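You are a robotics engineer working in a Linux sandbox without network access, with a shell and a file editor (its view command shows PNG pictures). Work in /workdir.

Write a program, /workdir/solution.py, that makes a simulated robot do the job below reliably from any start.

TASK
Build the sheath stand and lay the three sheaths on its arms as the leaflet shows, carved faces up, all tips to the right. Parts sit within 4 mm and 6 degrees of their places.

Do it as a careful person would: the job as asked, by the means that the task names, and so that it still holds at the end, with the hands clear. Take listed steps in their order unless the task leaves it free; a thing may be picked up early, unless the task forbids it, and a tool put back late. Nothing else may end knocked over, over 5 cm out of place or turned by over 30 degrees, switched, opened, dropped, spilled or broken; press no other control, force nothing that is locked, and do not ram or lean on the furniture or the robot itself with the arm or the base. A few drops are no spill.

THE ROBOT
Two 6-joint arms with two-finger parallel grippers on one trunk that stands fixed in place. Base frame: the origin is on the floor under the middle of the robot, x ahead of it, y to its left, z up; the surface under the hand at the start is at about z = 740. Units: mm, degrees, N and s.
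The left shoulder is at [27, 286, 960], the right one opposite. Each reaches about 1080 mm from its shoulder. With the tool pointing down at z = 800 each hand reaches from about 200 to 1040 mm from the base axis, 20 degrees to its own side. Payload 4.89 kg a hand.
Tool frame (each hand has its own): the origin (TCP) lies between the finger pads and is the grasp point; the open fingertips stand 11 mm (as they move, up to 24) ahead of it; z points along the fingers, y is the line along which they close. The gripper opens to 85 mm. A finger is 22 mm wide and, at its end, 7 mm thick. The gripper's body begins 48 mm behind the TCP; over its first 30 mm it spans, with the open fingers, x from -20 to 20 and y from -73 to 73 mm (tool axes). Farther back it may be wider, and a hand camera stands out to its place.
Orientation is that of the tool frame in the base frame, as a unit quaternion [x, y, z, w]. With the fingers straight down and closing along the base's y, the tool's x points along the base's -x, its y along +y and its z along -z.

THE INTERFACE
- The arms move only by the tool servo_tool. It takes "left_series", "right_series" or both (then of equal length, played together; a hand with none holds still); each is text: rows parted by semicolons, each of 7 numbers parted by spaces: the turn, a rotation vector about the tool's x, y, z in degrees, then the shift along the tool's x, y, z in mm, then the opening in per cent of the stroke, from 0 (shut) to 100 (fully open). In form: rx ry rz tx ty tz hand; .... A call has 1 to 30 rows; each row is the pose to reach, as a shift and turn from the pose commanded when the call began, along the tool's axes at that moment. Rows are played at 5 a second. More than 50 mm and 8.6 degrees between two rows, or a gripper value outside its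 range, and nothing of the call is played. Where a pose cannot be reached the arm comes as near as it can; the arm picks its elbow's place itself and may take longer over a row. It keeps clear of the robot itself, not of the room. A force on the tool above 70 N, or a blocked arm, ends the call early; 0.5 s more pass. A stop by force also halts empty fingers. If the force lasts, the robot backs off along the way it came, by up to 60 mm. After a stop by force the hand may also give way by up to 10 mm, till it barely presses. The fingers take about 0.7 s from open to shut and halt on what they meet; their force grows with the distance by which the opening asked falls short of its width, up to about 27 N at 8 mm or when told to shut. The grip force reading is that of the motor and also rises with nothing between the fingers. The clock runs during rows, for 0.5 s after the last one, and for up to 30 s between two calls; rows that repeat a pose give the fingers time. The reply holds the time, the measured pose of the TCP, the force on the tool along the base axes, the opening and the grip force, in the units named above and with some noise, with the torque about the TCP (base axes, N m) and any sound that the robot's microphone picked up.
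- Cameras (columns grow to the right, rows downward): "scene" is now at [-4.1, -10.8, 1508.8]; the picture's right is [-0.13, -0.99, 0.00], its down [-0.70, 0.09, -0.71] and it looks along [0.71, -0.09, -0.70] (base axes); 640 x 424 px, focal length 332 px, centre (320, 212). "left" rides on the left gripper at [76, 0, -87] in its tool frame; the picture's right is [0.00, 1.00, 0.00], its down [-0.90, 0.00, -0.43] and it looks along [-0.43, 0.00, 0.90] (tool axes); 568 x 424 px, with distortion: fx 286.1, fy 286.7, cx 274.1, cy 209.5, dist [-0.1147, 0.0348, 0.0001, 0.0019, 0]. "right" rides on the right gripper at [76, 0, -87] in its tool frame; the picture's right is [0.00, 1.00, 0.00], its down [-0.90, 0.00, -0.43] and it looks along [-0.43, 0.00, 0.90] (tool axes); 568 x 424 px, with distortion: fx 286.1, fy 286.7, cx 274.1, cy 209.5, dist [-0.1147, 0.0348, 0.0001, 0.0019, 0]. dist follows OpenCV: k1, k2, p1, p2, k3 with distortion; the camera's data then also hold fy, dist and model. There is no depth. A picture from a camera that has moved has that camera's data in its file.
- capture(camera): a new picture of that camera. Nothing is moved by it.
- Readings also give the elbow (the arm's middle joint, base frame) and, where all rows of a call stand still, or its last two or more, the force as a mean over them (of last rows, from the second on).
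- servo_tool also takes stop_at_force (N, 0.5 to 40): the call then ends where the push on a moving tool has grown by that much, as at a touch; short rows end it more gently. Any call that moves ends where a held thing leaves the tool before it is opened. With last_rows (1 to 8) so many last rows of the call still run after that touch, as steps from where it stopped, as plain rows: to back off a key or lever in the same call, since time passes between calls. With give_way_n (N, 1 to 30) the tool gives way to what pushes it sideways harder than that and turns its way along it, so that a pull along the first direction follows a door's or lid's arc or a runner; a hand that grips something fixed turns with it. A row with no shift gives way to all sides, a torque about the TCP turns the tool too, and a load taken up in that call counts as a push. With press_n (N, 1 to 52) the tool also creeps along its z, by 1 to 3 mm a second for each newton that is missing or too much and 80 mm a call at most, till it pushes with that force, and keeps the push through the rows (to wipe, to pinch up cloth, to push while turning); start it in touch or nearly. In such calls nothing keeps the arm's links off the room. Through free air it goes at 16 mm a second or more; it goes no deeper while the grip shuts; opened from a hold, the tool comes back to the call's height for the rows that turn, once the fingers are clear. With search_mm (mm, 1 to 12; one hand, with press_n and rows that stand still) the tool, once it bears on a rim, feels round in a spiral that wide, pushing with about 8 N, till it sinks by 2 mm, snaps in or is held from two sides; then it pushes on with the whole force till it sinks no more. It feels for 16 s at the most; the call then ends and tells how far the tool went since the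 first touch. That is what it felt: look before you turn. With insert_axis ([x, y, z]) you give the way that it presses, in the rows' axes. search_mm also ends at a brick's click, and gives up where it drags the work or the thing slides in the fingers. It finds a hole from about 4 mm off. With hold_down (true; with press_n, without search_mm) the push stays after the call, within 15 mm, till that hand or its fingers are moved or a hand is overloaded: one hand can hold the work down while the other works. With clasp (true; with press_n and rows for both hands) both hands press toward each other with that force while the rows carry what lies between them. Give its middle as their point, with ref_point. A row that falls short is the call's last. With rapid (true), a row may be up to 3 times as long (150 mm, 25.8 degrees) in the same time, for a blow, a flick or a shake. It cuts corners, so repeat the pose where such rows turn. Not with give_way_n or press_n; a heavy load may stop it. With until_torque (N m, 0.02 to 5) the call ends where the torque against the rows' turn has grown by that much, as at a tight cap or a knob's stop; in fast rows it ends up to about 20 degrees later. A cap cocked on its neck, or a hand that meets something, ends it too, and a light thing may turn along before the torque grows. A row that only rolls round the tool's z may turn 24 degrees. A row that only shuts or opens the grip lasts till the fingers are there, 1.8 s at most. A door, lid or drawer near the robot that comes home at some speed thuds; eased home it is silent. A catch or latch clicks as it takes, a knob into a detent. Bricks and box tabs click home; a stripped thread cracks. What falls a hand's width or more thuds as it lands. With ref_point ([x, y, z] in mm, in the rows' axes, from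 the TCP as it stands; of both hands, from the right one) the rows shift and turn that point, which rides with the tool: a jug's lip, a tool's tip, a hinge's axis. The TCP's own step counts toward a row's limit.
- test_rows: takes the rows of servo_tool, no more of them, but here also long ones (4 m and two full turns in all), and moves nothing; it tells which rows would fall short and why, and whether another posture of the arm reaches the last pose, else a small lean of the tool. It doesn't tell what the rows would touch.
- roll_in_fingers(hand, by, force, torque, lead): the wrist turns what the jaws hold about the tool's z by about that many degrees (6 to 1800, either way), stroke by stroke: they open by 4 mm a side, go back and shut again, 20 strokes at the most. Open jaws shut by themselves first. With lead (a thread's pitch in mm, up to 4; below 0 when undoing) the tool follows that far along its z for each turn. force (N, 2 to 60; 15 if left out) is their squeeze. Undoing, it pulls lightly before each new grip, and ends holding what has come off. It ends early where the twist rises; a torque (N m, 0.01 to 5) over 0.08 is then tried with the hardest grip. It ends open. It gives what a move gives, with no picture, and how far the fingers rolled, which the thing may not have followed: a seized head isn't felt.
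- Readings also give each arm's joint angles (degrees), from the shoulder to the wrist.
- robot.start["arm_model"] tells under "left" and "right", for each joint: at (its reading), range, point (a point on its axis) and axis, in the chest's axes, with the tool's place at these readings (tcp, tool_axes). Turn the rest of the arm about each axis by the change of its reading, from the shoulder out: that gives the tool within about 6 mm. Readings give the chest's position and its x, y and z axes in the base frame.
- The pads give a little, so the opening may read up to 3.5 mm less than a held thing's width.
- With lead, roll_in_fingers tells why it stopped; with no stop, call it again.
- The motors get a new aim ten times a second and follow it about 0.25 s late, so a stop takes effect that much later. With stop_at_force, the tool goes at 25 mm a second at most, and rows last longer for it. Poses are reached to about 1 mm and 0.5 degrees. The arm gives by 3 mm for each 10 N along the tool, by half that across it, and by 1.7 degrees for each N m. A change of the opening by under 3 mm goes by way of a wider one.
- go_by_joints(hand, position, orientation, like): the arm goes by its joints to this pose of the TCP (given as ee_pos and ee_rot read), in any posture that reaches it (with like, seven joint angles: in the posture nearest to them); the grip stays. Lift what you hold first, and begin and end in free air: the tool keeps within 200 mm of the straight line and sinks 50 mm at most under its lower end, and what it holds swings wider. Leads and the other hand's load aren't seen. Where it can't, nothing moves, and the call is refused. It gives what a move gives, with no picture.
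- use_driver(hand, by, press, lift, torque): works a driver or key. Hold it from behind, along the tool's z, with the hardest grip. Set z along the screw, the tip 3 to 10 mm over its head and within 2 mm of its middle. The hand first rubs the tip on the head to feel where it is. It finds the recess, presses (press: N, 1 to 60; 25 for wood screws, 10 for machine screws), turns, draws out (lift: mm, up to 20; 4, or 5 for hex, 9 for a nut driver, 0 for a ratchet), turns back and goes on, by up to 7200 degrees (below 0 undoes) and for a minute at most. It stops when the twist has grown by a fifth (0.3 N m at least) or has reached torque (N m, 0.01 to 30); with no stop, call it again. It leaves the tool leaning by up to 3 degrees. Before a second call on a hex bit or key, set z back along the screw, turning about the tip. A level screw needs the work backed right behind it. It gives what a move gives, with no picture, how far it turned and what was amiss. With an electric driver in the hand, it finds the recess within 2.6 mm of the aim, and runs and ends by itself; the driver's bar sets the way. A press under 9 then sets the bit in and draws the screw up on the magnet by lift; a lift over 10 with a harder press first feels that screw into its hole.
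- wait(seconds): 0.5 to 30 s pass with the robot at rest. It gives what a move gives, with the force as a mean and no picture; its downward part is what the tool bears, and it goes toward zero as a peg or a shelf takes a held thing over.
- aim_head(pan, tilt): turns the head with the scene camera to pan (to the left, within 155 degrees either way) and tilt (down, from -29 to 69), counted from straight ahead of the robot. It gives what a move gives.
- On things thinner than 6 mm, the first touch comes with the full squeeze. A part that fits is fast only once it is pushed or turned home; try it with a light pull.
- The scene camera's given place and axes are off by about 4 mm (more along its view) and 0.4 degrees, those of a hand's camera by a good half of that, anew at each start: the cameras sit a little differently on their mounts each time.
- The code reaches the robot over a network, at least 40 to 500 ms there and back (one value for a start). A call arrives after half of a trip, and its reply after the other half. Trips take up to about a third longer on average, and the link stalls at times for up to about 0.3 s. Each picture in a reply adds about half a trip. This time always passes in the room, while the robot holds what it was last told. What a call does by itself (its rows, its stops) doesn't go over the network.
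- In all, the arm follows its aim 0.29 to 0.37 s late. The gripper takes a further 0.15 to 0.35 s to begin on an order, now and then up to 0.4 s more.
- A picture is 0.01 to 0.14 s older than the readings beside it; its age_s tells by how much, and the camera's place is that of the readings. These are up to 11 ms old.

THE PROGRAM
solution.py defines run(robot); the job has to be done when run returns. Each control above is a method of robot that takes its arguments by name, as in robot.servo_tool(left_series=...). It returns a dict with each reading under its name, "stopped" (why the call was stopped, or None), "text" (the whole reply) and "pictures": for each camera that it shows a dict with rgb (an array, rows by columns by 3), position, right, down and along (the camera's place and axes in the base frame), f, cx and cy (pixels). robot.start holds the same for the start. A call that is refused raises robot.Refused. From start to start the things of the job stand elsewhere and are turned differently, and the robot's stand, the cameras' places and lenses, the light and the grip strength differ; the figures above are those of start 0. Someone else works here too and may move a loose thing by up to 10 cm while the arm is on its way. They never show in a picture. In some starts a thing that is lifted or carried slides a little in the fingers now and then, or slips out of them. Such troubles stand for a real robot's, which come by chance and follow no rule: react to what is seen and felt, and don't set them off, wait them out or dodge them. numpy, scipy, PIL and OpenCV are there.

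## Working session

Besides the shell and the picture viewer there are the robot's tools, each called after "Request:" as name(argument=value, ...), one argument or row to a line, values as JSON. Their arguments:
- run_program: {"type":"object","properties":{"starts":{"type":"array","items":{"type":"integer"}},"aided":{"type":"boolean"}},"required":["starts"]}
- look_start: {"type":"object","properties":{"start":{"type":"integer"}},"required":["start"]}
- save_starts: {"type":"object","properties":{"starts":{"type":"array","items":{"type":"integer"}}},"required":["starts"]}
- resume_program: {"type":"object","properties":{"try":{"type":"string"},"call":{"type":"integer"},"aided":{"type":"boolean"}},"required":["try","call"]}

Start 0 reads:
t: 0.0
left_ee_pos: [535.4, 166.3, 1080.4]
left_ee_rot: [-0.001, 1.0, 0.0, 0.0]
left_contact_force: [-0.4, -0.1, 0.1]
left_wrist_torque: [0.0, 0.0, 0.0]
left_grip_width: 85.2
left_gripper_force: 0.1
left_joint angles: [13.7, 4.7, 0.0, 94.3, 99.0, 90.0, 13.7]
left_elbow: [93.0, 409.6, 1382.2]
right_ee_pos: [672.7, -332.4, 1067.4]
right_ee_rot: [0.0, 1.0, 0.0, 0.0]
right_contact_force: [0.2, -0.2, 0.6]
right_wrist_torque: [0.0, -0.01, 0.0]
right_grip_width: 85.2
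right_gripper_force: 0.0
right_joint angles: [-4.4, 15.9, 0.0, 82.8, 98.7, 90.0, -4.4]
right_elbow: [178.0, -420.9, 1369.8]
chest position: [-0.1, -0.0, 960.0]
chest axes: [[1.0, 0.0004, 0.0], [-0.0004, 1.0, 0.0], [0.0, 0.0, 1.0]]
head pan, tilt: [-7.5, 44.5]
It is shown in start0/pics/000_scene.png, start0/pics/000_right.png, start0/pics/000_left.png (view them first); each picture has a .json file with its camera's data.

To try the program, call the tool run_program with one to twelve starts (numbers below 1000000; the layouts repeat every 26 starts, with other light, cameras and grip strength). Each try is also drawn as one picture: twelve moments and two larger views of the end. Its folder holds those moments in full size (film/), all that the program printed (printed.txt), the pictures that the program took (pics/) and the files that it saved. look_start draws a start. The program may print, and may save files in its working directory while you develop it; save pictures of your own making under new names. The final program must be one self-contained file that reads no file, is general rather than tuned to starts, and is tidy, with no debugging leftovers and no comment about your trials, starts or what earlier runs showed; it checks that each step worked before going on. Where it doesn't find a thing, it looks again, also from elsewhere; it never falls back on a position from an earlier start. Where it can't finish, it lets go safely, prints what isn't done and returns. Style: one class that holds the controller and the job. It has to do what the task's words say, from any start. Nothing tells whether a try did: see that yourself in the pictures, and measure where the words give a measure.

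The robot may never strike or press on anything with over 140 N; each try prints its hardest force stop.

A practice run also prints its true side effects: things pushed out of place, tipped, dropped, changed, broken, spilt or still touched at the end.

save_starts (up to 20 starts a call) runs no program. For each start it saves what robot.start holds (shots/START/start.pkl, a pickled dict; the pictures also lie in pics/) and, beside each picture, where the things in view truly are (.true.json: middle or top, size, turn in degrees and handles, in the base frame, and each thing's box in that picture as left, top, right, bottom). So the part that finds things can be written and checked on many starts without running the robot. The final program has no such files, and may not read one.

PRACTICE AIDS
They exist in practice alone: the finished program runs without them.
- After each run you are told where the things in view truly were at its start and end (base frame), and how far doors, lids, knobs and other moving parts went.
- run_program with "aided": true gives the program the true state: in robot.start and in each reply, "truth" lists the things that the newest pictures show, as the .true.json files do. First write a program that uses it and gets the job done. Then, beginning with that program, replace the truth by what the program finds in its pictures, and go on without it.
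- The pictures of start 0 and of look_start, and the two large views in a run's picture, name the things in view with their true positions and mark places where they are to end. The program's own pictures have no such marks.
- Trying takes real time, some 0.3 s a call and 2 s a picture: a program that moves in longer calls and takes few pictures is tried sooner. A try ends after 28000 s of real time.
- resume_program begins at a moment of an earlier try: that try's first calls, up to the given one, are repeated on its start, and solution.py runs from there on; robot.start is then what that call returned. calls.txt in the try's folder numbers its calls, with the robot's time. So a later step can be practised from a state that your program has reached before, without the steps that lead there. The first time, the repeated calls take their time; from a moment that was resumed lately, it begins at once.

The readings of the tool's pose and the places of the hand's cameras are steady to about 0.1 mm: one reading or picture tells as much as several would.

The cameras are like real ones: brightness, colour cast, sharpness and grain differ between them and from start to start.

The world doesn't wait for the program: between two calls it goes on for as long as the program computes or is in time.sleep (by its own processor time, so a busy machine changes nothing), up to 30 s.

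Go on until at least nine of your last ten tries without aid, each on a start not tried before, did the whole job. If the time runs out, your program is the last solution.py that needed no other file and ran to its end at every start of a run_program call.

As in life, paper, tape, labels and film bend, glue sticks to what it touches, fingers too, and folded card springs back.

```bash
cd /workdir; ls -laR . | head -50; cat start0/pics/*.json; nproc; free -g; python3 -V; python3 -c "import cv2,scipy,numpy;print(cv2.__version__,scipy.__version__,numpy.__version__)"; pip list 2>/dev/null
```

```text
.:
total 16
drwxr-xr-x  4 agent agent 4096 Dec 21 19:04 .
drwxr-xr-x 22 root  root  4096 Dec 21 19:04 ..
drwxr-xr-x  2 agent agent 4096 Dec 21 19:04 pics
drwxr-xr-x  3 agent agent 4096 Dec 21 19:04 start0

./pics:
total 8
drwxr-xr-x 2 agent agent 4096 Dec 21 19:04 .
drwxr-xr-x 4 agent agent 4096 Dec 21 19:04 ..

./start0:
total 12
drwxr-xr-x 3 agent agent 4096 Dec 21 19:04 .
drwxr-xr-x 4 agent agent 4096 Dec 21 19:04 ..
drwxr-xr-x 2 agent agent 4096 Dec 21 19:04 pics

./start0/pics:
total 1008
drwxr-xr-x 2 agent agent   4096 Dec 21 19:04 .
drwxr-xr-x 3 agent agent   4096 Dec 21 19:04 ..
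-rw-r--r-- 1 agent agent    271 Jan  1  1970 000_left.json
-rw-r--r-- 1 agent agent 309408 Jan  1  1970 000_left.png
-rw-r--r-- 1 agent agent    274 Jan  1  1970 000_right.json
-rw-r--r-- 1 agent agent 320774 Jan  1  1970 000_right.png
-rw-r--r-- 1 agent agent    195 Jan  1  1970 000_scene.json
-rw-r--r-- 1 agent agent 374511 Jan  1  1970 000_scene.png
{"position": [459.3, 166.7, 1167.1], "right": [-0.0023, 1.0, -0.0015], "down": [0.9024, 0.0026, 0.431], "along": [0.431, -0.0004, -0.9024], "f": 286.1, "cx": 274.1, "cy": 209.5, "fy": 286.7, "dist": [-0.1147, 0.0348, 0.0001, 0.0019, 0], "model": "radial", "age_s": 0.036}{"position": [597.0, -332.7, 1154.3], "right": [-0.0023, 1.0, -0.0014], "down": [0.9024, 0.0027, 0.4309], "along": [0.4309, -0.0002, -0.9024], "f": 286.1, "cx": 274.1, "cy": 209.5, "fy": 286.7, "dist": [-0.1147, 0.0348, 0.0001, 0.0019, 0], "model": "radial", "age_s": 0.039}{"position": [-4.1, -10.8, 1508.8], "right": [-0.1303, -0.9915, 0.0], "down": [-0.6952, 0.0914, -0.713], "along": [0.7069, -0.0929, -0.7011], "f": 332.1, "cx": 320.0, "cy": 212.0, "age_s": 0.033}2
               total        used        free      shared  buff/cache   available
Mem:               3           0           3           0           0           3
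Swap:              0           0           0
Python 3.13.15
4.12.0 1.16.1 2.3.5
```

View /workdir/start0/pics/000_scene.png

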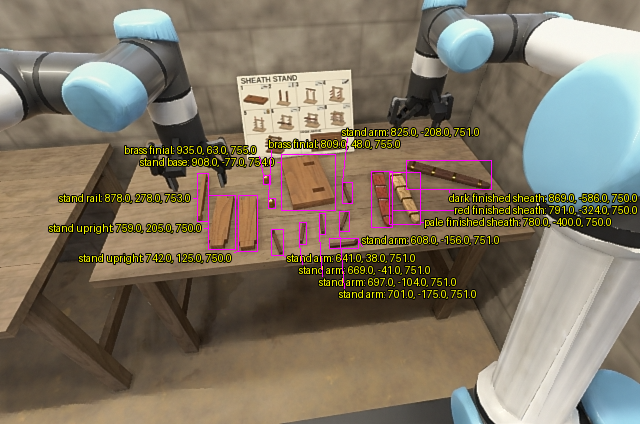

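View /workdir/start0/pics/000_right.png

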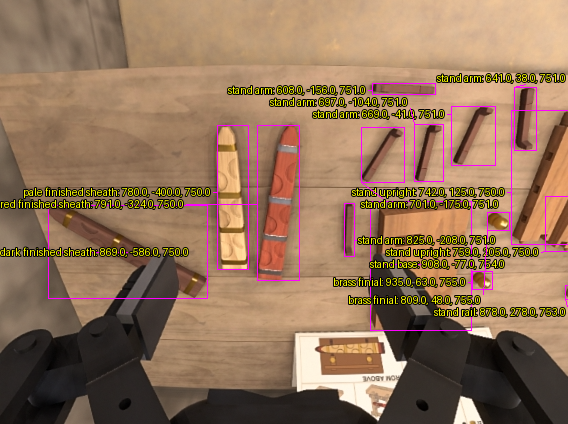

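View /workdir/start0/pics/000_left.png

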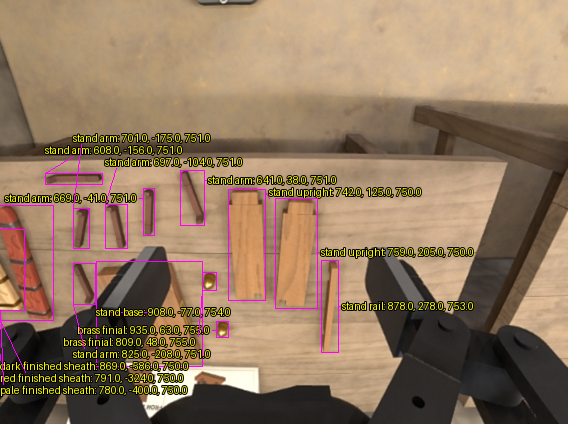

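Request:
save_starts(
  starts=[0,1,2,3,4,5,6,7,8,9,10,11,12],
)

```text
shots/0: start.pkl, pics/000_scene.true.json, pics/000_right.true.json, pics/000_left.true.json
shots/1: start.pkl, pics/000_scene.true.json, pics/000_right.true.json, pics/000_left.true.json
shots/2: start.pkl, pics/000_scene.true.json, pics/000_right.true.json, pics/000_left.true.json
shots/3: start.pkl, pics/000_scene.true.json, pics/000_right.true.json, pics/000_left.true.json
shots/4: start.pkl, pics/000_scene.true.json, pics/000_right.true.json, pics/000_left.true.json
shots/5: start.pkl, pics/000_scene.true.json, pics/000_right.true.json, pics/000_left.true.json
shots/6: start.pkl, pics/000_scene.true.json, pics/000_right.true.json, pics/000_left.true.json
shots/7: start.pkl, pics/000_scene.true.json, pics/000_right.true.json, pics/000_left.true.json
shots/8: start.pkl, pics/000_scene.true.json, pics/000_right.true.json, pics/000_left.true.json
shots/9: start.pkl, pics/000_scene.true.json, pics/000_right.true.json, pics/000_left.true.json
shots/10: start.pkl, pics/000_scene.true.json, pics/000_right.true.json, pics/000_left.true.json
shots/11: start.pkl, pics/000_scene.true.json, pics/000_right.true.json, pics/000_left.true.json
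shots/12: start.pkl, pics/000_scene.true.json, pics/000_right.true.json, pics/000_left.true.json
```

```bash
cd /workdir; ls -R shots | head -40; cat shots/0/pics/*scene*.true.json; python3 -c "
import pickle
d=pickle.load(open('shots/0/start.pkl','rb'))
for k,v in d.items():
    if k!='pictures': print(k,':',v)
print({k:list(v) for k,v in d['pictures'].items()})
"
```

```text
shots:
0
1
10
11
12
2
3
4
5
6
7
8
9

shots/0:
pics
start.pkl

shots/0/pics:
000_left.json
000_left.png
000_left.true.json
000_right.json
000_right.png
000_right.true.json
000_scene.json
000_scene.png
000_scene.true.json

shots/1:
pics
start.pkl

shots/1/pics:
000_left.json
000_left.png
000_left.true.json
000_right.json
000_right.png
{"time_s": 0.0, "things": [{"name": "stand base", "centre": [908.0, -77.0, 754.0], "size": [250.0, 140.0, 28.0], "yaw": -174.0, "tilt": 0, "foot_top_z": [740.0, 768.0], "box": [281, 154, 335, 210]}, {"name": "stand upright", "centre": [742.0, 125.0, 750.0], "size": [20.0, 54.0, 226.0], "yaw": 98.0, "tilt": 90, "foot_top_z": [740.0, 760.0], "box": [238, 195, 257, 251]}, {"name": "brass finial", "centre": [935.0, 63.0, 755.0], "size": [22.0, 22.0, 29.0], "yaw": -99.0, "tilt": 0, "foot_top_z": [740.0, 769.0], "box": [263, 175, 270, 184]}, {"name": "stand arm", "centre": [641.0, 38.0, 751.0], "size": [10.0, 86.0, 23.0], "yaw": 104.0, "tilt": 0, "foot_top_z": [740.0, 763.0], "box": [271, 229, 283, 255]}, {"name": "stand arm", "centre": [669.0, -41.0, 751.0], "size": [10.0, 86.0, 23.0], "yaw": -102.0, "tilt": 0, "foot_top_z": [740.0, 763.0], "box": [299, 222, 306, 244]}, {"name": "stand arm", "centre": [697.0, -104.0, 751.0], "size": [10.0, 86.0, 23.0], "yaw": -92.0, "tilt": 0, "foot_top_z": [740.0, 763.0], "box": [319, 213, 325, 234]}, {"name": "stand upright", "centre": [759.0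, 205.0, 750.0], "size": [20.0, 54.0, 226.0], "yaw": 79.0, "tilt": 90, "foot_top_z": [740.0, 760.0], "box": [208, 195, 235, 249]}, {"name": "brass finial", "centre": [809.0, 48.0, 755.0], "size": [22.0, 22.0, 29.0], "yaw": -145.0, "tilt": 0, "foot_top_z": [740.0, 769.0], "box": [268, 198, 275, 208]}, {"name": "stand arm", "centre": [608.0, -156.0, 751.0], "size": [10.0, 86.0, 23.0], "yaw": -1.0, "tilt": 0, "foot_top_z": [740.0, 763.0], "box": [329, 238, 358, 248]}, {"name": "stand arm", "centre": [701.0, -175.0, 751.0], "size": [10.0, 86.0, 23.0], "yaw": -115.0, "tilt": 0, "foot_top_z": [740.0, 763.0], "box": [339, 211, 349, 231]}, {"name": "stand arm", "centre": [825.0, -208.0, 751.0], "size": [10.0, 86.0, 23.0], "yaw": 94.0, "tilt": 0, "foot_top_z": [740.0, 763.0], "box": [342, 182, 352, 203]}, {"name": "stand rail", "centre": [878.0, 278.0, 753.0], "size": [220.0, 12.0, 26.0], "yaw": -179.0, "tilt": 0, "foot_top_z": [740.0, 766.0], "box": [197, 173, 208, 221]}, {"name": "dark finished sheath", "centre": [869.0, -586.0, 750.0], "size": [290.0, 44.0, 20.0], "yaw": -124.0, "tilt": 0, "foot_top_z": [740.0, 760.0], "box": [406, 160, 491, 189]}, {"name": "red finished sheath", "centre": [791.0, -324.0, 750.0], "size": [265.0, 44.0, 20.0], "yaw": 173.0, "tilt": 0, "foot_top_z": [740.0, 760.0], "box": [371, 171, 392, 227]}, {"name": "pale finished sheath", "centre": [780.0, -400.0, 750.0], "size": [240.0, 44.0, 20.0], "yaw": -180.0, "tilt": 0, "foot_top_z": [740.0, 760.0], "box": [389, 172, 420, 224]}]}stopped : None
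text : t: 0.0
left_ee_pos: [535.4, 166.3, 1080.4]
left_ee_rot: [-0.001, 1.0, 0.0, 0.0]
left_contact_force: [-0.4, -0.1, 0.1]
left_wrist_torque: [0.0, 0.0, 0.0]
left_grip_width: 85.2
left_gripper_force: 0.1
left_joint angles: [13.7, 4.7, 0.0, 94.3, 99.0, 90.0, 13.7]
left_elbow: [93.0, 409.6, 1382.2]
right_ee_pos: [672.7, -332.4, 1067.4]
right_ee_rot: [0.0, 1.0, 0.0, 0.0]
right_contact_force: [0.2, -0.2, 0.6]
right_wrist_torque: [0.0, -0.01, 0.0]
right_grip_width: 85.2
right_gripper_force: 0.0
right_joint angles: [-4.4, 15.9, 0.0, 82.8, 98.7, 90.0, -4.4]
right_elbow: [178.0, -420.9, 1369.8]
chest position: [-0.1, -0.0, 960.0]
chest axes: [[1.0, 0.0004, 0.0], [-0.0004, 1.0, 0.0], [0.0, 0.0, 1.0]]
head pan, tilt: [-7.5, 44.5]
t : 0.0
left_ee_pos : [535.4, 166.3, 1080.4]
left_ee_rot : [-0.001, 1.0, 0.0, 0.0]
left_contact_force : [-0.4, -0.1, 0.1]
left_wrist_torque : [0.0, 0.0, 0.0]
left_grip_width : 85.2
left_gripper_force : 0.1
left_joint angles : [13.7, 4.7, 0.0, 94.3, 99.0, 90.0, 13.7]
left_elbow : [93.0, 409.6, 1382.2]
right_ee_pos : [672.7, -332.4, 1067.4]
right_ee_rot : [0.0, 1.0, 0.0, 0.0]
right_contact_force : [0.2, -0.2, 0.6]
right_wrist_torque : [0.0, -0.01, 0.0]
right_grip_width : 85.2
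right_gripper_force : 0.0
right_joint angles : [-4.4, 15.9, 0.0, 82.8, 98.7, 90.0, -4.4]
right_elbow : [178.0, -420.9, 1369.8]
chest position : [-0.1, -0.0, 960.0]
chest axes : [[1.0, 0.0004, 0.0], [-0.0004, 1.0, 0.0], [0.0, 0.0, 1.0]]
head pan, tilt : [-7.5, 44.5]
arm_model : {'left': {'at': [13.7, 4.69, 0.0, 94.34, 99.04, 89.99, 13.73], 'range': [[-170.0, 170.0], [-95.0, 112.0], [0.0, 0.0], [2.0, 164.0], [-66.0, 273.0], [-170.0, 170.0], [-175.0, 175.0]], 'point': [[60.0, 420.0, 0.0], [27.3, 285.9, 0.0], [27.3, 285.9, 0.0], [92.1, 405.0, 423.6], [468.2, 313.3, 362.1], [438.2, 189.9, 362.1], [535.3, 166.2, 262.1]], 'axis': [[0.0, 0.0, -1.0], [0.2368, 0.9716, 0.0], [0.0, 0.0, 0.0], [0.2368, 0.9716, 0.0], [-0.2368, -0.9716, 0.0], [0.9716, -0.2368, 0.0003], [-0.0002, 0.0003, 1.0]], 'slides': [False, False, False, False, False, False, False], 'tcp': [535.4, 166.1, 120.1], 'tool_axes': [[-1.0, -0.0006, -0.0002], [-0.0006, 1.0, -0.0003], [0.0002, -0.0003, -1.0]]}, 'right': {'at': [-4.39, 15.91, 0.0, 82.77, 98.68, 90.01, -4.41], 'range': [[-170.0, 170.0], [-95.0, 112.0], [0.0, 0.0], [2.0, 164.0], [-66.0, 273.0], [-170.0, 170.0], [-175.0, 175.0]], 'point': [[60.0, -420.0, 0.0], [70.6, -282.4, 0.0], [70.6, -282.4, 0.0], [176.7, -421.9, 408.7], [563.1, -451.6, 349.5], [572.8, -325.0, 349.5], [672.5, -332.6, 249.5]], 'axis': [[0.0, 0.0, 1.0], [0.0765, 0.9971, 0.0], [0.0, 0.0, 0.0], [0.0765, 0.9971, 0.0], [-0.0765, -0.9971, 0.0], [-0.9971, 0.0765, 0.0], [0.0, -0.0002, -1.0]], 'slides': [False, False, False, False, False, False, False], 'tcp': [672.5, -332.7, 107.5], 'tool_axes': [[-1.0, -0.0004, 0.0], [-0.0004, 1.0, -0.0002], [0.0, -0.0002, -1.0]]}}
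{'scene': ['position', 'right', 'down', 'along', 'f', 'cx', 'cy', 'age_s', 'rgb'], 'right': ['position', 'right', 'down', 'along', 'f', 'cx', 'cy', 'fy', 'dist', 'model', 'age_s', 'rgb'], 'left': ['position', 'right', 'down', 'along', 'f', 'cx', 'cy', 'fy', 'dist', 'model', 'age_s', 'rgb']}
```

Request:
save_starts(
  starts=[13,14,15,16,17,18,19,20,21,22,23,24,25],
)

```text
shots/13: start.pkl, pics/000_scene.true.json, pics/000_right.true.json, pics/000_left.true.json
shots/14: start.pkl, pics/000_scene.true.json, pics/000_right.true.json, pics/000_left.true.json
shots/15: start.pkl, pics/000_scene.true.json, pics/000_right.true.json, pics/000_left.true.json
shots/16: start.pkl, pics/000_scene.true.json, pics/000_right.true.json, pics/000_left.true.json
shots/17: start.pkl, pics/000_scene.true.json, pics/000_right.true.json, pics/000_left.true.json
shots/18: start.pkl, pics/000_scene.true.json, pics/000_right.true.json, pics/000_left.true.json
shots/19: start.pkl, pics/000_scene.true.json, pics/000_right.true.json, pics/000_left.true.json
shots/20: start.pkl, pics/000_scene.true.json, pics/000_right.true.json, pics/000_left.true.json
shots/21: start.pkl, pics/000_scene.true.json, pics/000_right.true.json, pics/000_left.true.json
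shots/22: start.pkl, pics/000_scene.true.json, pics/000_right.true.json, pics/000_left.true.json
shots/23: start.pkl, pics/000_scene.true.json, pics/000_right.true.json, pics/000_left.true.json
shots/24: start.pkl, pics/000_scene.true.json, pics/000_right.true.json, pics/000_left.true.json
shots/25: start.pkl, pics/000_scene.true.json, pics/000_right.true.json, pics/000_left.true.json
```

```bash
cd /workdir; mkdir -p v; python3 -c "
import cv2,numpy as np
ims=[cv2.imread(f'shots/{i}/pics/000_scene.png') for i in range(6)]
cv2.imwrite('v/a.png',np.vstack([np.hstack(ims[i:i+2]) for i in (0,2,4)]))
im=cv2.imread('shots/0/pics/000_scene.png')
cv2.imwrite('v/b.png',cv2.resize(im[60:260,180:500],None,fx=4,fy=4,interpolation=cv2.INTER_CUBIC))
"
```

```text
(no output)
```

View /workdir/v/a.png

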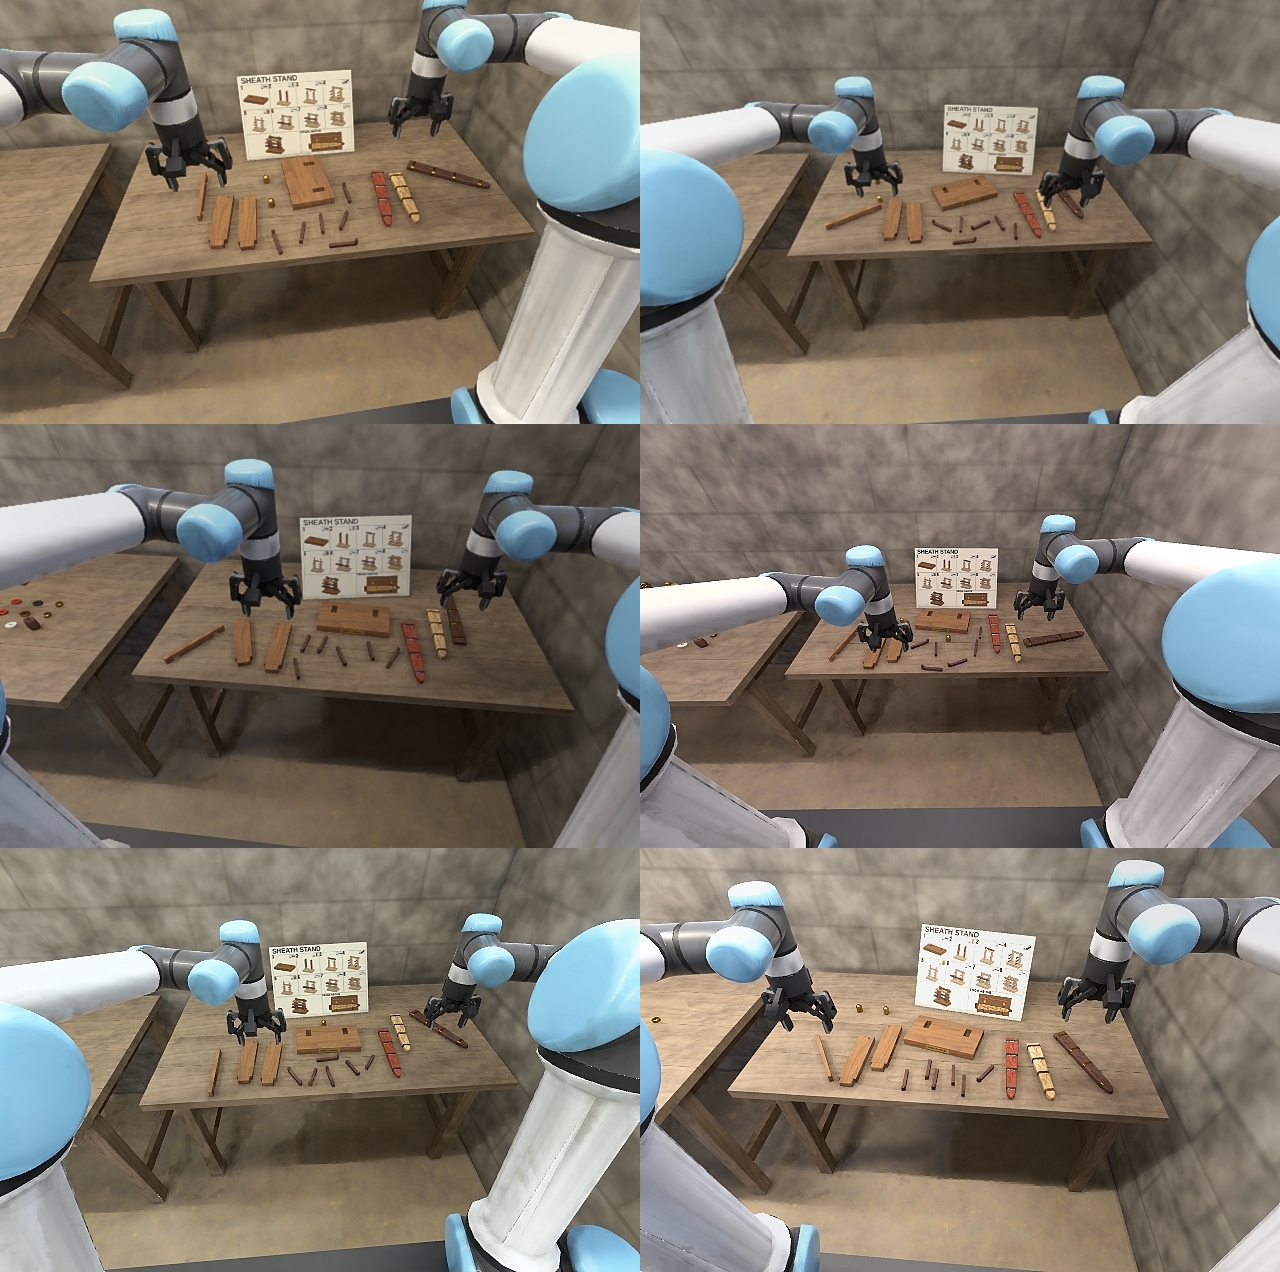

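View /workdir/v/b.png

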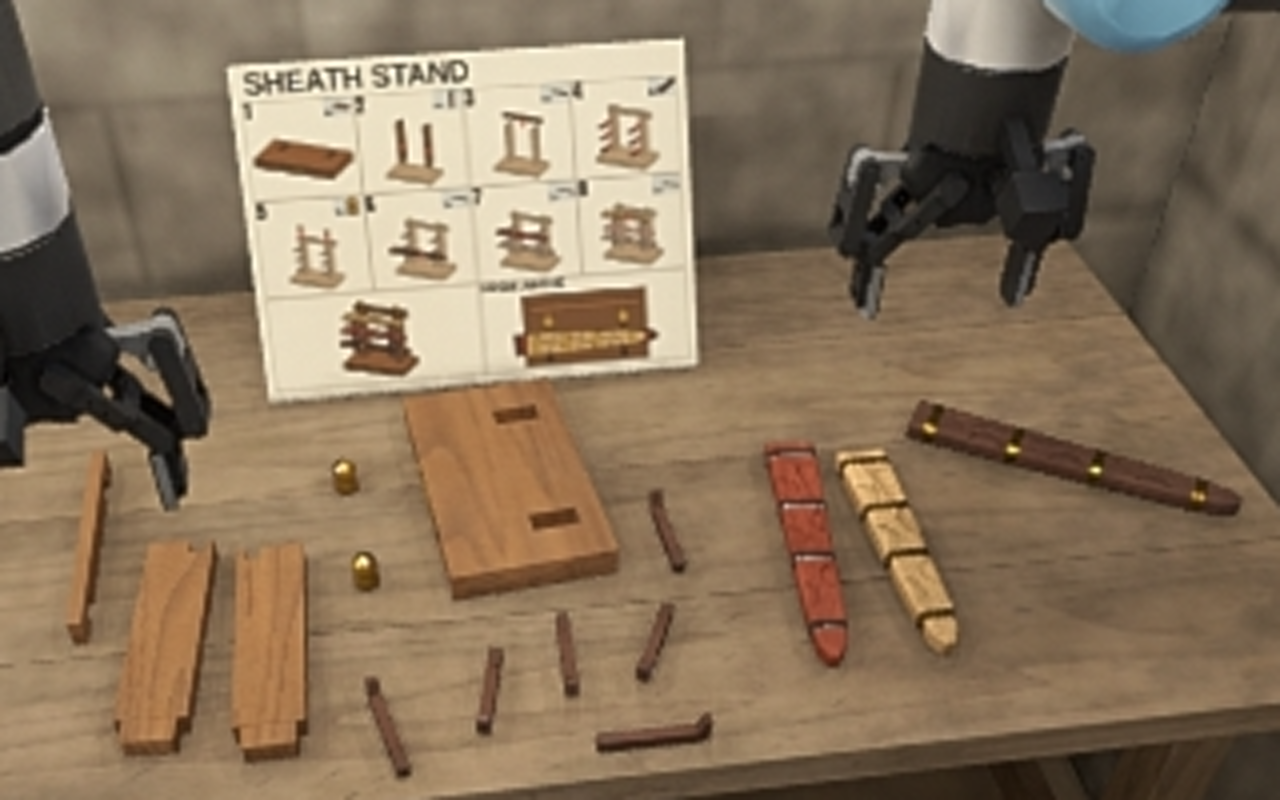

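```bash
cd /workdir; cat > tab.py <<'E'
import json,glob,pickle
for s in range(26):
    T={}
    for f in glob.glob(f'shots/{s}/pics/*.true.json'):
        for t in json.load(open(f))['things']:
            T[(t['name'],tuple(t['centre']))]=t
    d=pickle.load(open(f'shots/{s}/start.pkl','rb'))
    print('==',s,len(T),d['left_ee_pos'],d['right_ee_pos'],d['head pan, tilt'],d['chest position'], d['pictures']['scene']['f'],d['pictures']['left']['f'])
    by={}
    for (n,c),t in sorted(T.items()):
        by.setdefault(n,[]).append(f"({c[0]:.0f},{c[1]:.0f},{c[2]:.0f} y{t['yaw']:.0f} t{t['tilt']})")
    print('  '+' | '.join(n.replace('stand ','').replace(' finished sheath','')+' '+''.join(v) for n,v in by.items()))
    if s==0: 
        ks=set()
    for t in T.values(): ks.add((t['name'],tuple(t['size']),tuple(sorted(t))))
print(ks)
E
python3 tab.py
```

```text
== 0 15 [535.4, 166.3, 1080.4] [672.7, -332.4, 1067.4] [-7.5, 44.5] [-0.1, -0.0, 960.0] 332.1 286.1
  brass finial (809,48,755 y-145 t0)(935,63,755 y-99 t0) | dark (869,-586,750 y-124 t0) | pale (780,-400,750 y-180 t0) | red (791,-324,750 y173 t0) | arm (608,-156,751 y-1 t0)(641,38,751 y104 t0)(669,-41,751 y-102 t0)(697,-104,751 y-92 t0)(701,-175,751 y-115 t0)(825,-208,751 y94 t0) | base (908,-77,754 y-174 t0) | rail (878,278,753 y-179 t0) | upright (742,125,750 y98 t90)(759,205,750 y79 t90)
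== 1 15 [655.8, 185.8, 1018.4] [551.4, -305.2, 1044.3] [-3.2, 41.4] [0.0, 0.0, 960.0] 290.6 286.1
  brass finial (961,274,755 y60 t0)(1093,303,755 y-48 t0) | dark (949,-505,750 y-170 t0) | pale (861,-406,750 y176 t0) | red (845,-325,750 y-174 t0) | arm (707,-64,751 y6 t0)(749,-257,751 y-99 t0)(789,-130,751 y-151 t0)(789,17,751 y145 t0)(794,-205,751 y-77 t0)(795,-56,751 y-96 t0) | base (988,-81,754 y-71 t0) | rail (859,356,753 y-59 t0) | upright (824,121,750 y103 t90)(845,205,750 y82 t90)
== 2 15 [533.4, 172.9, 1061.0] [662.2, -282.5, 1019.5] [5.9, 43.4] [0.1, -0.0, 960.0] 324.3 286.1
  brass finial (940,220,755 y13 t0)(1004,246,755 y167 t0) | dark (951,-389,750 y-3 t0) | pale (855,-316,750 y180 t0) | red (761,-226,750 y-176 t0) | arm (646,144,751 y-73 t0)(712,9,751 y-69 t0)(720,-156,751 y63 t0)(745,-85,751 y-79 t0)(759,74,751 y-105 t0)(760,131,751 y-100 t0) | base (896,-27,754 y-93 t0) | rail (720,494,753 y-37 t0) | upright (739,219,750 y97 t90)(755,344,750 y100 t90)
== 3 15 [520.9, 207.3, 989.9] [624.3, -244.2, 1021.2] [-0.7, 42.2] [0.0, 0.0, 960.0] 245.5 286.1
  brass finial (819,50,755 y14 t0)(949,280,755 y29 t0) | dark (816,-432,750 y-78 t0) | pale (795,-242,750 y180 t0) | red (862,-166,750 y178 t0) | arm (646,112,751 y173 t0)(676,9,751 y-157 t0)(756,102,751 y-87 t0)(758,-71,751 y80 t0)(788,176,751 y30 t0)(860,-98,751 y-98 t0) | base (948,76,754 y-99 t0) | rail (801,508,753 y164 t0) | upright (764,363,750 y80 t90)(798,278,750 y97 t90)
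== 4 15 [612.9, 112.4, 1003.1] [663.7, -425.6, 986.1] [-4.3, 43.3] [0.1, -0.1, 960.0] 289.4 286.1
  brass finial (1012,-93,755 y66 t0)(1032,182,755 y-61 t0) | dark (943,-572,750 y-150 t0) | pale (930,-410,750 y178 t0) | red (813,-335,750 y179 t0) | arm (702,-90,751 y101 t0)(706,-30,751 y-109 t0)(712,35,751 y120 t0)(741,-177,751 y-66 t0)(764,-245,751 y-120 t0)(795,-91,751 y5 t0) | base (905,-100,754 y-90 t0) | rail (757,320,753 y-178 t0) | upright (793,119,750 y92 t90)(810,209,750 y81 t90)
== 5 15 [558.3, 394.1, 1027.1] [599.7, -235.8, 1064.5] [4.2, 44.2] [-0.1, 0.1, 959.9] 326.8 286.1
  brass finial (999,359,755 y-11 t0)(1004,466,755 y78 t0) | dark (786,-345,750 y-155 t0) | pale (733,-206,750 y-171 t0) | red (740,-111,750 y177 t0) | arm (649,38,751 y-89 t0)(657,220,751 y-87 t0)(668,128,751 y-91 t0)(689,74,751 y-86 t0)(704,-27,751 y-124 t0)(707,155,751 y-89 t0) | base (865,119,754 y-104 t0) | rail (733,504,753 y31 t0) | upright (734,391,750 y81 t90)(806,311,750 y94 t90)
== 6 15 [579.8, 256.4, 995.6] [698.9, -261.8, 1016.5] [7.1, 41.2] [0.0, -0.2, 959.7] 248.0 286.1
  brass finial (652,256,755 y63 t0)(1107,405,755 y-154 t0) | dark (863,-357,750 y-174 t0) | pale (831,-237,750 y-161 t0) | red (861,-97,750 y9 t0) | arm (693,59,751 y-83 t0)(709,92,751 y-88 t0)(714,159,751 y-90 t0)(802,18,751 y-114 t0)(830,121,751 y-123 t0)(843,226,751 y-80 t0) | base (1006,106,754 y84 t0) | rail (833,576,753 y-14 t0) | upright (829,301,750 y95 t90)(871,427,750 y81 t90)
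== 7 15 [519.3, 211.5, 1081.3] [526.2, -193.5, 1034.8] [0.5, 43.7] [0.1, 0.1, 960.0] 329.4 286.1
  brass finial (874,314,755 y10 t0)(1009,402,755 y-162 t0) | dark (762,-322,750 y-24 t0) | pale (810,-202,750 y-180 t0) | red (874,-124,750 y-179 t0) | arm (661,183,751 y-92 t0)(663,-60,751 y144 t0)(664,109,751 y-131 t0)(693,31,751 y-93 t0)(740,246,751 y-93 t0)(775,177,751 y3 t0) | base (893,19,754 y171 t0) | rail (778,572,753 y-137 t0) | upright (711,330,750 y97 t90)(790,411,750 y84 t90)
== 8 15 [656.1, 359.5, 1011.2] [679.1, -223.7, 1005.7] [1.0, 43.6] [-0.2, 0.0, 960.0] 268.8 286.1
  brass finial (979,254,755 y-101 t0)(1048,325,755 y-82 t0) | dark (865,-430,750 y-120 t0) | pale (875,-213,750 y168 t0) | red (762,-113,750 y-1 t0) | arm (651,109,751 y-83 t0)(653,21,751 y-79 t0)(665,189,751 y-86 t0)(681,-49,751 y-116 t0)(701,78,751 y-92 t0)(787,-45,751 y-103 t0) | base (897,120,754 y-2 t0) | rail (709,491,753 y-11 t0) | upright (741,389,750 y84 t90)(748,268,750 y102 t90)
== 9 15 [614.5, 277.2, 992.4] [526.3, -192.5, 1091.0] [-2.3, 43.4] [-0.0, 0.0, 960.0] 242.8 286.1
  brass finial (895,184,755 y-163 t0)(911,255,755 y163 t0) | dark (897,-415,750 y10 t0) | pale (829,-299,750 y-171 t0) | red (822,-211,750 y3 t0) | arm (660,-130,751 y-85 t0)(662,-66,751 y-80 t0)(689,137,751 y-83 t0)(693,78,751 y-112 t0)(707,24,751 y-104 t0)(732,-24,751 y-101 t0) | base (919,-8,754 y119 t0) | rail (773,410,753 y-154 t0) | upright (738,213,750 y109 t90)(745,305,750 y82 t90)
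== 10 15 [575.5, 374.8, 1054.8] [602.4, -209.2, 994.6] [3.6, 36.3] [0.0, -0.2, 960.0] 322.1 286.1
  brass finial (630,537,755 y-168 t0)(842,536,755 y120 t0) | dark (812,-390,750 y-152 t0) | pale (745,-237,750 y-5 t0) | red (754,-124,750 y-170 t0) | arm (648,171,751 y-77 t0)(665,75,751 y80 t0)(670,121,751 y-94 t0)(692,-27,751 y-108 t0)(695,33,751 y-85 t0)(708,225,751 y-108 t0) | base (911,94,754 y55 t0) | rail (845,271,753 y179 t0) | upright (743,415,750 y85 t90)(762,328,750 y99 t90)
== 11 15 [526.7, 277.1, 1052.9] [649.7, -221.5, 985.7] [-0.5, 43.4] [-0.1, -0.1, 959.8] 287.0 286.1
  brass finial (677,397,755 y-88 t0)(976,270,755 y76 t0) | dark (833,-405,750 y-162 t0) | pale (746,-275,750 y-175 t0) | red (800,-183,750 y-177 t0) | arm (640,-162,751 y-6 t0)(656,11,751 y-89 t0)(664,-22,751 y-86 t0)(666,73,751 y-88 t0)(675,-93,751 y-173 t0)(690,135,751 y-42 t0) | base (891,20,754 y-41 t0) | rail (870,492,753 y-113 t0) | upright (745,218,750 y99 t90)(763,296,750 y81 t90)
== 12 15 [628.6, 331.8, 1041.9] [594.1, -196.1, 998.1] [-2.1, 44.6] [0.1, -0.0, 960.0] 260.2 286.1
  brass finial (742,482,755 y-113 t0)(960,367,755 y27 t0) | dark (884,-458,750 y-35 t0) | pale (763,-273,750 y-180 t0) | red (895,-201,750 y179 t0) | arm (624,128,751 y-80 t0)(631,7,751 y164 t0)(727,-52,751 y-107 t0)(735,-169,751 y174 t0)(752,136,751 y-85 t0)(769,8,751 y-121 t0) | base (930,26,754 y104 t0) | rail (745,402,753 y5 t0) | upright (721,219,750 y93 t90)(745,322,750 y92 t90)
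== 13 15 [608.3, 288.9, 1017.8] [602.2, -205.6, 1019.3] [4.7, 44.4] [0.1, 0.1, 959.9] 284.9 286.1
  brass finial (662,119,755 y-76 t0)(931,182,755 y61 t0) | dark (885,-395,750 y172 t0) | pale (874,-302,750 y-5 t0) | red (807,-212,750 y-176 t0) | arm (613,-82,751 y-167 t0)(656,24,751 y-102 t0)(678,73,751 y-79 t0)(704,-25,751 y101 t0)(708,-96,751 y-84 t0)(732,135,751 y119 t0) | base (896,-19,754 y-104 t0) | rail (731,480,753 y-23 t0) | upright (770,214,750 y93 t90)(836,335,750 y97 t90)
== 14 15 [593.0, 284.4, 1065.5] [602.6, -329.8, 1087.7] [0.9, 43.9] [-0.1, -0.1, 960.1] 293.3 286.1
  brass finial (918,399,755 y94 t0)(985,318,755 y149 t0) | dark (814,-444,750 y-167 t0) | pale (871,-319,750 y7 t0) | red (781,-215,750 y-176 t0) | arm (656,44,751 y-143 t0)(666,118,751 y-88 t0)(679,-26,751 y-89 t0)(719,-79,751 y-50 t0)(749,52,751 y79 t0)(830,-154,751 y-78 t0) | base (886,7,754 y-93 t0) | rail (704,465,753 y-27 t0) | upright (753,336,750 y92 t90)(779,228,750 y96 t90)
== 15 15 [514.7, 222.2, 1032.6] [521.4, -205.7, 1034.2] [6.5, 45.5] [0.0, -0.1, 960.0] 304.8 286.1
  brass finial (940,276,755 y-24 t0)(951,223,755 y111 t0) | dark (739,-377,750 y-174 t0) | pale (780,-300,750 y-180 t0) | red (792,-239,750 y-180 t0) | arm (660,16,751 y-88 t0)(660,59,751 y-87 t0)(691,116,751 y-117 t0)(727,-14,751 y-89 t0)(740,-54,751 y-98 t0)(777,-156,751 y2 t0) | base (876,0,754 y-91 t0) | rail (758,519,753 y26 t0) | upright (714,335,750 y74 t90)(785,217,750 y106 t90)
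== 16 15 [676.6, 299.6, 1034.9] [539.3, -153.2, 997.6] [-4.1, 41.0] [-0.1, 0.1, 960.1] 300.5 286.1
  brass finial (778,-70,755 y-26 t0)(982,345,755 y65 t0) | dark (818,-347,750 y-5 t0) | pale (719,-255,750 y174 t0) | red (773,-180,750 y-179 t0) | arm (636,160,751 y44 t0)(647,-113,751 y-117 t0)(663,31,751 y-93 t0)(709,-96,751 y-2 t0)(730,79,751 y-76 t0)(819,94,751 y165 t0) | base (940,48,754 y83 t0) | rail (879,548,753 y-150 t0) | upright (741,280,750 y99 t90)(769,392,750 y90 t90)
== 17 15 [538.5, 155.5, 1069.2] [678.5, -402.2, 1074.0] [-11.2, 46.9] [-0.0, -0.1, 959.9] 277.3 286.1
  brass finial (664,372,755 y-162 t0)(837,348,755 y128 t0) | dark (801,-535,750 y-4 t0) | pale (750,-417,750 y-174 t0) | red (774,-324,750 y179 t0) | arm (646,-136,751 y-84 t0)(651,12,751 y79 t0)(661,-198,751 y-90 t0)(668,-250,751 y-90 t0)(680,-83,751 y-83 t0)(685,-39,751 y-87 t0) | base (868,-108,754 y-85 t0) | rail (839,286,753 y-5 t0) | upright (766,192,750 y89 t90)(811,93,750 y89 t90)
== 18 15 [668.0, 368.0, 1057.0] [520.6, -207.8, 1092.2] [4.3, 44.7] [-0.1, 0.0, 960.0] 266.0 286.1
  brass finial (584,60,755 y-152 t0)(766,130,755 y-79 t0) | dark (788,-399,750 y-11 t0) | pale (780,-300,750 y-180 t0) | red (776,-228,750 y-175 t0) | arm (665,105,751 y99 t0)(682,31,751 y-91 t0)(687,62,751 y-91 t0)(718,-52,751 y-104 t0)(739,-7,751 y-90 t0)(776,-133,751 y121 t0) | base (916,39,754 y-83 t0) | rail (791,493,753 y16 t0) | upright (751,232,750 y97 t90)(754,350,750 y80 t90)
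== 19 15 [612.3, 122.1, 1053.7] [623.0, -333.2, 991.7] [-4.4, 44.0] [0.1, -0.1, 959.9] 272.7 286.1
  brass finial (873,210,755 y175 t0)(989,118,755 y-54 t0) | dark (890,-517,750 y9 t0) | pale (891,-414,750 y175 t0) | red (774,-312,750 y-174 t0) | arm (629,-239,751 y-114 t0)(642,-56,751 y-74 t0)(649,12,751 y-123 t0)(656,-135,751 y-97 t0)(700,-213,751 y169 t0)(756,-99,751 y3 t0) | base (883,-107,754 y-80 t0) | rail (785,367,753 y12 t0) | upright (719,229,750 y82 t90)(828,93,750 y98 t90)
== 20 15 [552.8, 364.9, 1015.7] [563.9, -207.7, 1015.9] [5.0, 40.6] [0.0, 0.1, 960.1] 290.5 286.1
  brass finial (975,443,755 y-55 t0)(992,280,755 y172 t0) | dark (887,-271,750 y178 t0) | pale (905,-200,750 y-179 t0) | red (853,-108,750 y-176 t0) | arm (649,44,751 y17 t0)(694,168,751 y-111 t0)(718,240,751 y-120 t0)(732,-29,751 y-87 t0)(797,47,751 y-61 t0)(818,136,751 y-18 t0) | base (951,98,754 y-76 t0) | rail (771,522,753 y3 t0) | upright (764,326,750 y96 t90)(802,446,750 y88 t90)
== 21 15 [674.4, 293.6, 1053.2] [564.1, -247.9, 1005.9] [3.0, 43.6] [0.0, 0.3, 959.8] 298.7 286.1
  brass finial (869,431,755 y-84 t0)(893,369,755 y4 t0) | dark (856,-389,750 y131 t0) | pale (731,-208,750 y172 t0) | red (779,-120,750 y-178 t0) | arm (653,208,751 y-78 t0)(656,6,751 y-111 t0)(670,62,751 y-95 t0)(690,-50,751 y80 t0)(702,160,751 y-98 t0)(723,118,751 y-97 t0) | base (909,68,754 y58 t0) | rail (722,534,753 y138 t0) | upright (727,294,750 y88 t90)(727,393,750 y81 t90)
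== 22 15 [618.6, 332.8, 1068.2] [570.3, -240.8, 987.1] [-3.9, 43.9] [0.1, -0.0, 960.2] 244.6 286.1
  brass finial (708,108,755 y-178 t0)(971,155,755 y169 t0) | dark (942,-390,750 y-174 t0) | pale (798,-304,750 y178 t0) | red (863,-220,750 y9 t0) | arm (636,169,751 y-131 t0)(653,-186,751 y131 t0)(656,-73,751 y80 t0)(682,54,751 y-96 t0)(685,-21,751 y-94 t0)(687,19,751 y-87 t0) | base (894,-1,754 y155 t0) | rail (932,417,753 y-128 t0) | upright (730,322,750 y86 t90)(826,201,750 y83 t90)
== 23 15 [551.6, 267.1, 1086.8] [567.4, -246.8, 997.1] [3.9, 46.3] [0.0, 0.1, 959.9] 281.0 286.1
  brass finial (912,265,755 y128 t0)(961,-69,755 y-8 t0) | dark (787,-452,750 y4 t0) | pale (846,-356,750 y6 t0) | red (867,-227,750 y-168 t0) | arm (644,138,751 y-86 t0)(660,-30,751 y-80 t0)(662,41,751 y-77 t0)(670,-129,751 y-104 t0)(677,95,751 y-89 t0)(680,-75,751 y-98 t0) | base (833,2,754 y-81 t0) | rail (818,465,753 y-35 t0) | upright (722,209,750 y87 t90)(734,333,750 y76 t90)
== 24 15 [584.7, 361.0, 1086.9] [547.5, -120.2, 1057.5] [3.0, 46.4] [-0.0, 0.1, 960.0] 324.4 286.1
  brass finial (880,269,755 y-65 t0)(959,208,755 y58 t0) | dark (741,-390,750 y143 t0) | pale (893,-233,750 y173 t0) | red (746,-121,750 y-177 t0) | arm (654,-27,751 y-88 t0)(657,73,751 y-97 t0)(666,17,751 y-98 t0)(669,242,751 y-42 t0)(676,153,751 y-95 t0)(680,122,751 y-88 t0) | base (842,79,754 y-83 t0) | rail (890,550,753 y7 t0) | upright (717,326,750 y94 t90)(745,405,750 y82 t90)
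== 25 15 [537.0, 310.6, 1027.9] [719.2, -341.6, 993.1] [3.1, 44.5] [-0.0, 0.1, 960.2] 246.8 286.1
  brass finial (1001,182,755 y54 t0)(1009,50,755 y105 t0) | dark (871,-435,750 y-77 t0) | pale (797,-212,750 y174 t0) | red (883,-108,750 y-177 t0) | arm (690,-82,751 y88 t0)(697,68,751 y-93 t0)(701,-40,751 y-102 t0)(704,121,751 y-94 t0)(713,172,751 y110 t0)(741,21,751 y-110 t0) | base (891,63,754 y-90 t0) | rail (1056,412,753 y-20 t0) | upright (816,358,750 y85 t90)(837,253,750 y95 t90)
{('red finished sheath', (265.0, 44.0, 20.0), ('box', 'centre', 'foot_top_z', 'name', 'size', 'tilt', 'yaw')), ('stand upright', (20.0, 54.0, 226.0), ('box', 'centre', 'foot_top_z', 'name', 'size', 'tilt', 'yaw')), ('red finished sheath', (265.0, 44.0, 20.0), ('centre', 'foot_top_z', 'name', 'size', 'tilt', 'yaw')), ('stand arm', (10.0, 86.0, 23.0), ('centre', 'foot_top_z', 'name', 'size', 'tilt', 'yaw')), ('stand arm', (10.0, 86.0, 23.0), ('box', 'centre', 'foot_top_z', 'name', 'size', 'tilt', 'yaw')), ('brass finial', (22.0, 22.0, 29.0), ('box', 'centre', 'foot_top_z', 'name', 'size', 'tilt', 'yaw')), ('dark finished sheath', (290.0, 44.0, 20.0), ('centre', 'foot_top_z', 'name', 'size', 'tilt', 'yaw')), ('brass finial', (22.0, 22.0, 29.0), ('centre', 'foot_top_z', 'name', 'size', 'tilt', 'yaw')), ('stand rail', (220.0, 12.0, 26.0), ('box', 'centre', 'foot_top_z', 'name', 'size', 'tilt', 'yaw')), ('dark finished sheath', (290.0, 44.0, 20.0), ('box', 'centre', 'foot_top_z', 'name', 'size', 'tilt', 'yaw')), ('stand base', (250.0, 140.0, 28.0), ('box', 'centre', 'foot_top_z', 'name', 'size', 'tilt', 'yaw')), ('pale finished sheath', (240.0, 44.0, 20.0), ('centre', 'foot_top_z', 'name', 'size', 'tilt', 'yaw')), ('pale finished sheath', (240.0, 44.0, 20.0), ('box', 'centre', 'foot_top_z', 'name',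 'size', 'tilt', 'yaw'))}
```

Request:
look_start(
  start=1,
)

```text
t: 0.0
left_ee_pos: [655.8, 185.8, 1018.4]
left_ee_rot: [0.0, 1.0, 0.0, 0.0]
left_contact_force: [0.6, -0.3, -0.3]
left_wrist_torque: [0.0, 0.0, 0.01]
left_grip_width: 85.1
left_gripper_force: 0.1
left_joint angles: [9.4, 20.2, 0.0, 84.4, 104.6, 90.0, 9.4]
left_elbow: [204.1, 390.3, 1358.9]
right_ee_pos: [551.4, -305.2, 1044.3]
right_ee_rot: [0.0, 1.0, 0.0, 0.0]
right_contact_force: [-0.1, 0.5, 0.2]
right_wrist_torque: [-0.02, 0.01, 0.02]
right_grip_width: 84.9
right_gripper_force: 0.1
right_joint angles: [-2.3, 0.9, 0.0, 103.6, 104.6, 90.0, -2.3]
right_elbow: [66.1, -412.1, 1385.2]
chest position: [0.0, 0.0, 960.0]
chest axes: [[1.0, 0.0, 0.0], [0.0, 1.0, 0.0], [0.0, 0.0, 1.0]]
head pan, tilt: [-3.2, 41.4]
pictures: runs/003_start1/pics/000_scene.png, runs/003_start1/pics/000_right.png, runs/003_start1/pics/000_left.png
```

View /workdir/runs/003_start1/pics/000_scene.png

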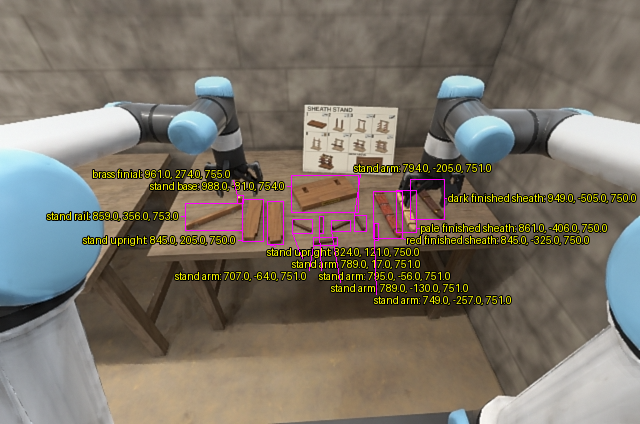

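```bash
cd /workdir; python3 -c "
import cv2,numpy as np,json
out=[]
for s in range(26):
    im=cv2.imread(f'shots/{s}/pics/000_scene.png')
    c=json.load(open(f'shots/{s}/pics/000_scene.json'))
    # top view
    xs=np.arange(1300,500,-3.0); ys=np.arange(800,-800,-3.0)
    X,Y=np.meshgrid(xs,ys,indexing='ij')
    P=np.stack([X,Y,np.full_like(X,745)],-1)-c['position']
    z=P@c['along'];u=P@c['right']/z*c['f']+c['cx'];v=P@c['down']/z*c['f']+c['cy']
    o=cv2.remap(im,u.astype('f4'),v.astype('f4'),cv2.INTER_CUBIC)
    cv2.putText(o,str(s),(5,20),0,0.7,(255,255,255),2)
    out.append(o)
out.append(out[0]*0)
cv2.imwrite('v/a.png',np.vstack([np.hstack(out[i:i+3]) for i in range(0,15,3)]))
cv2.imwrite('v/b.png',np.vstack([np.hstack(out[i:i+3]) for i in range(15,27,3)]))
"
```

```text
(no output)
```

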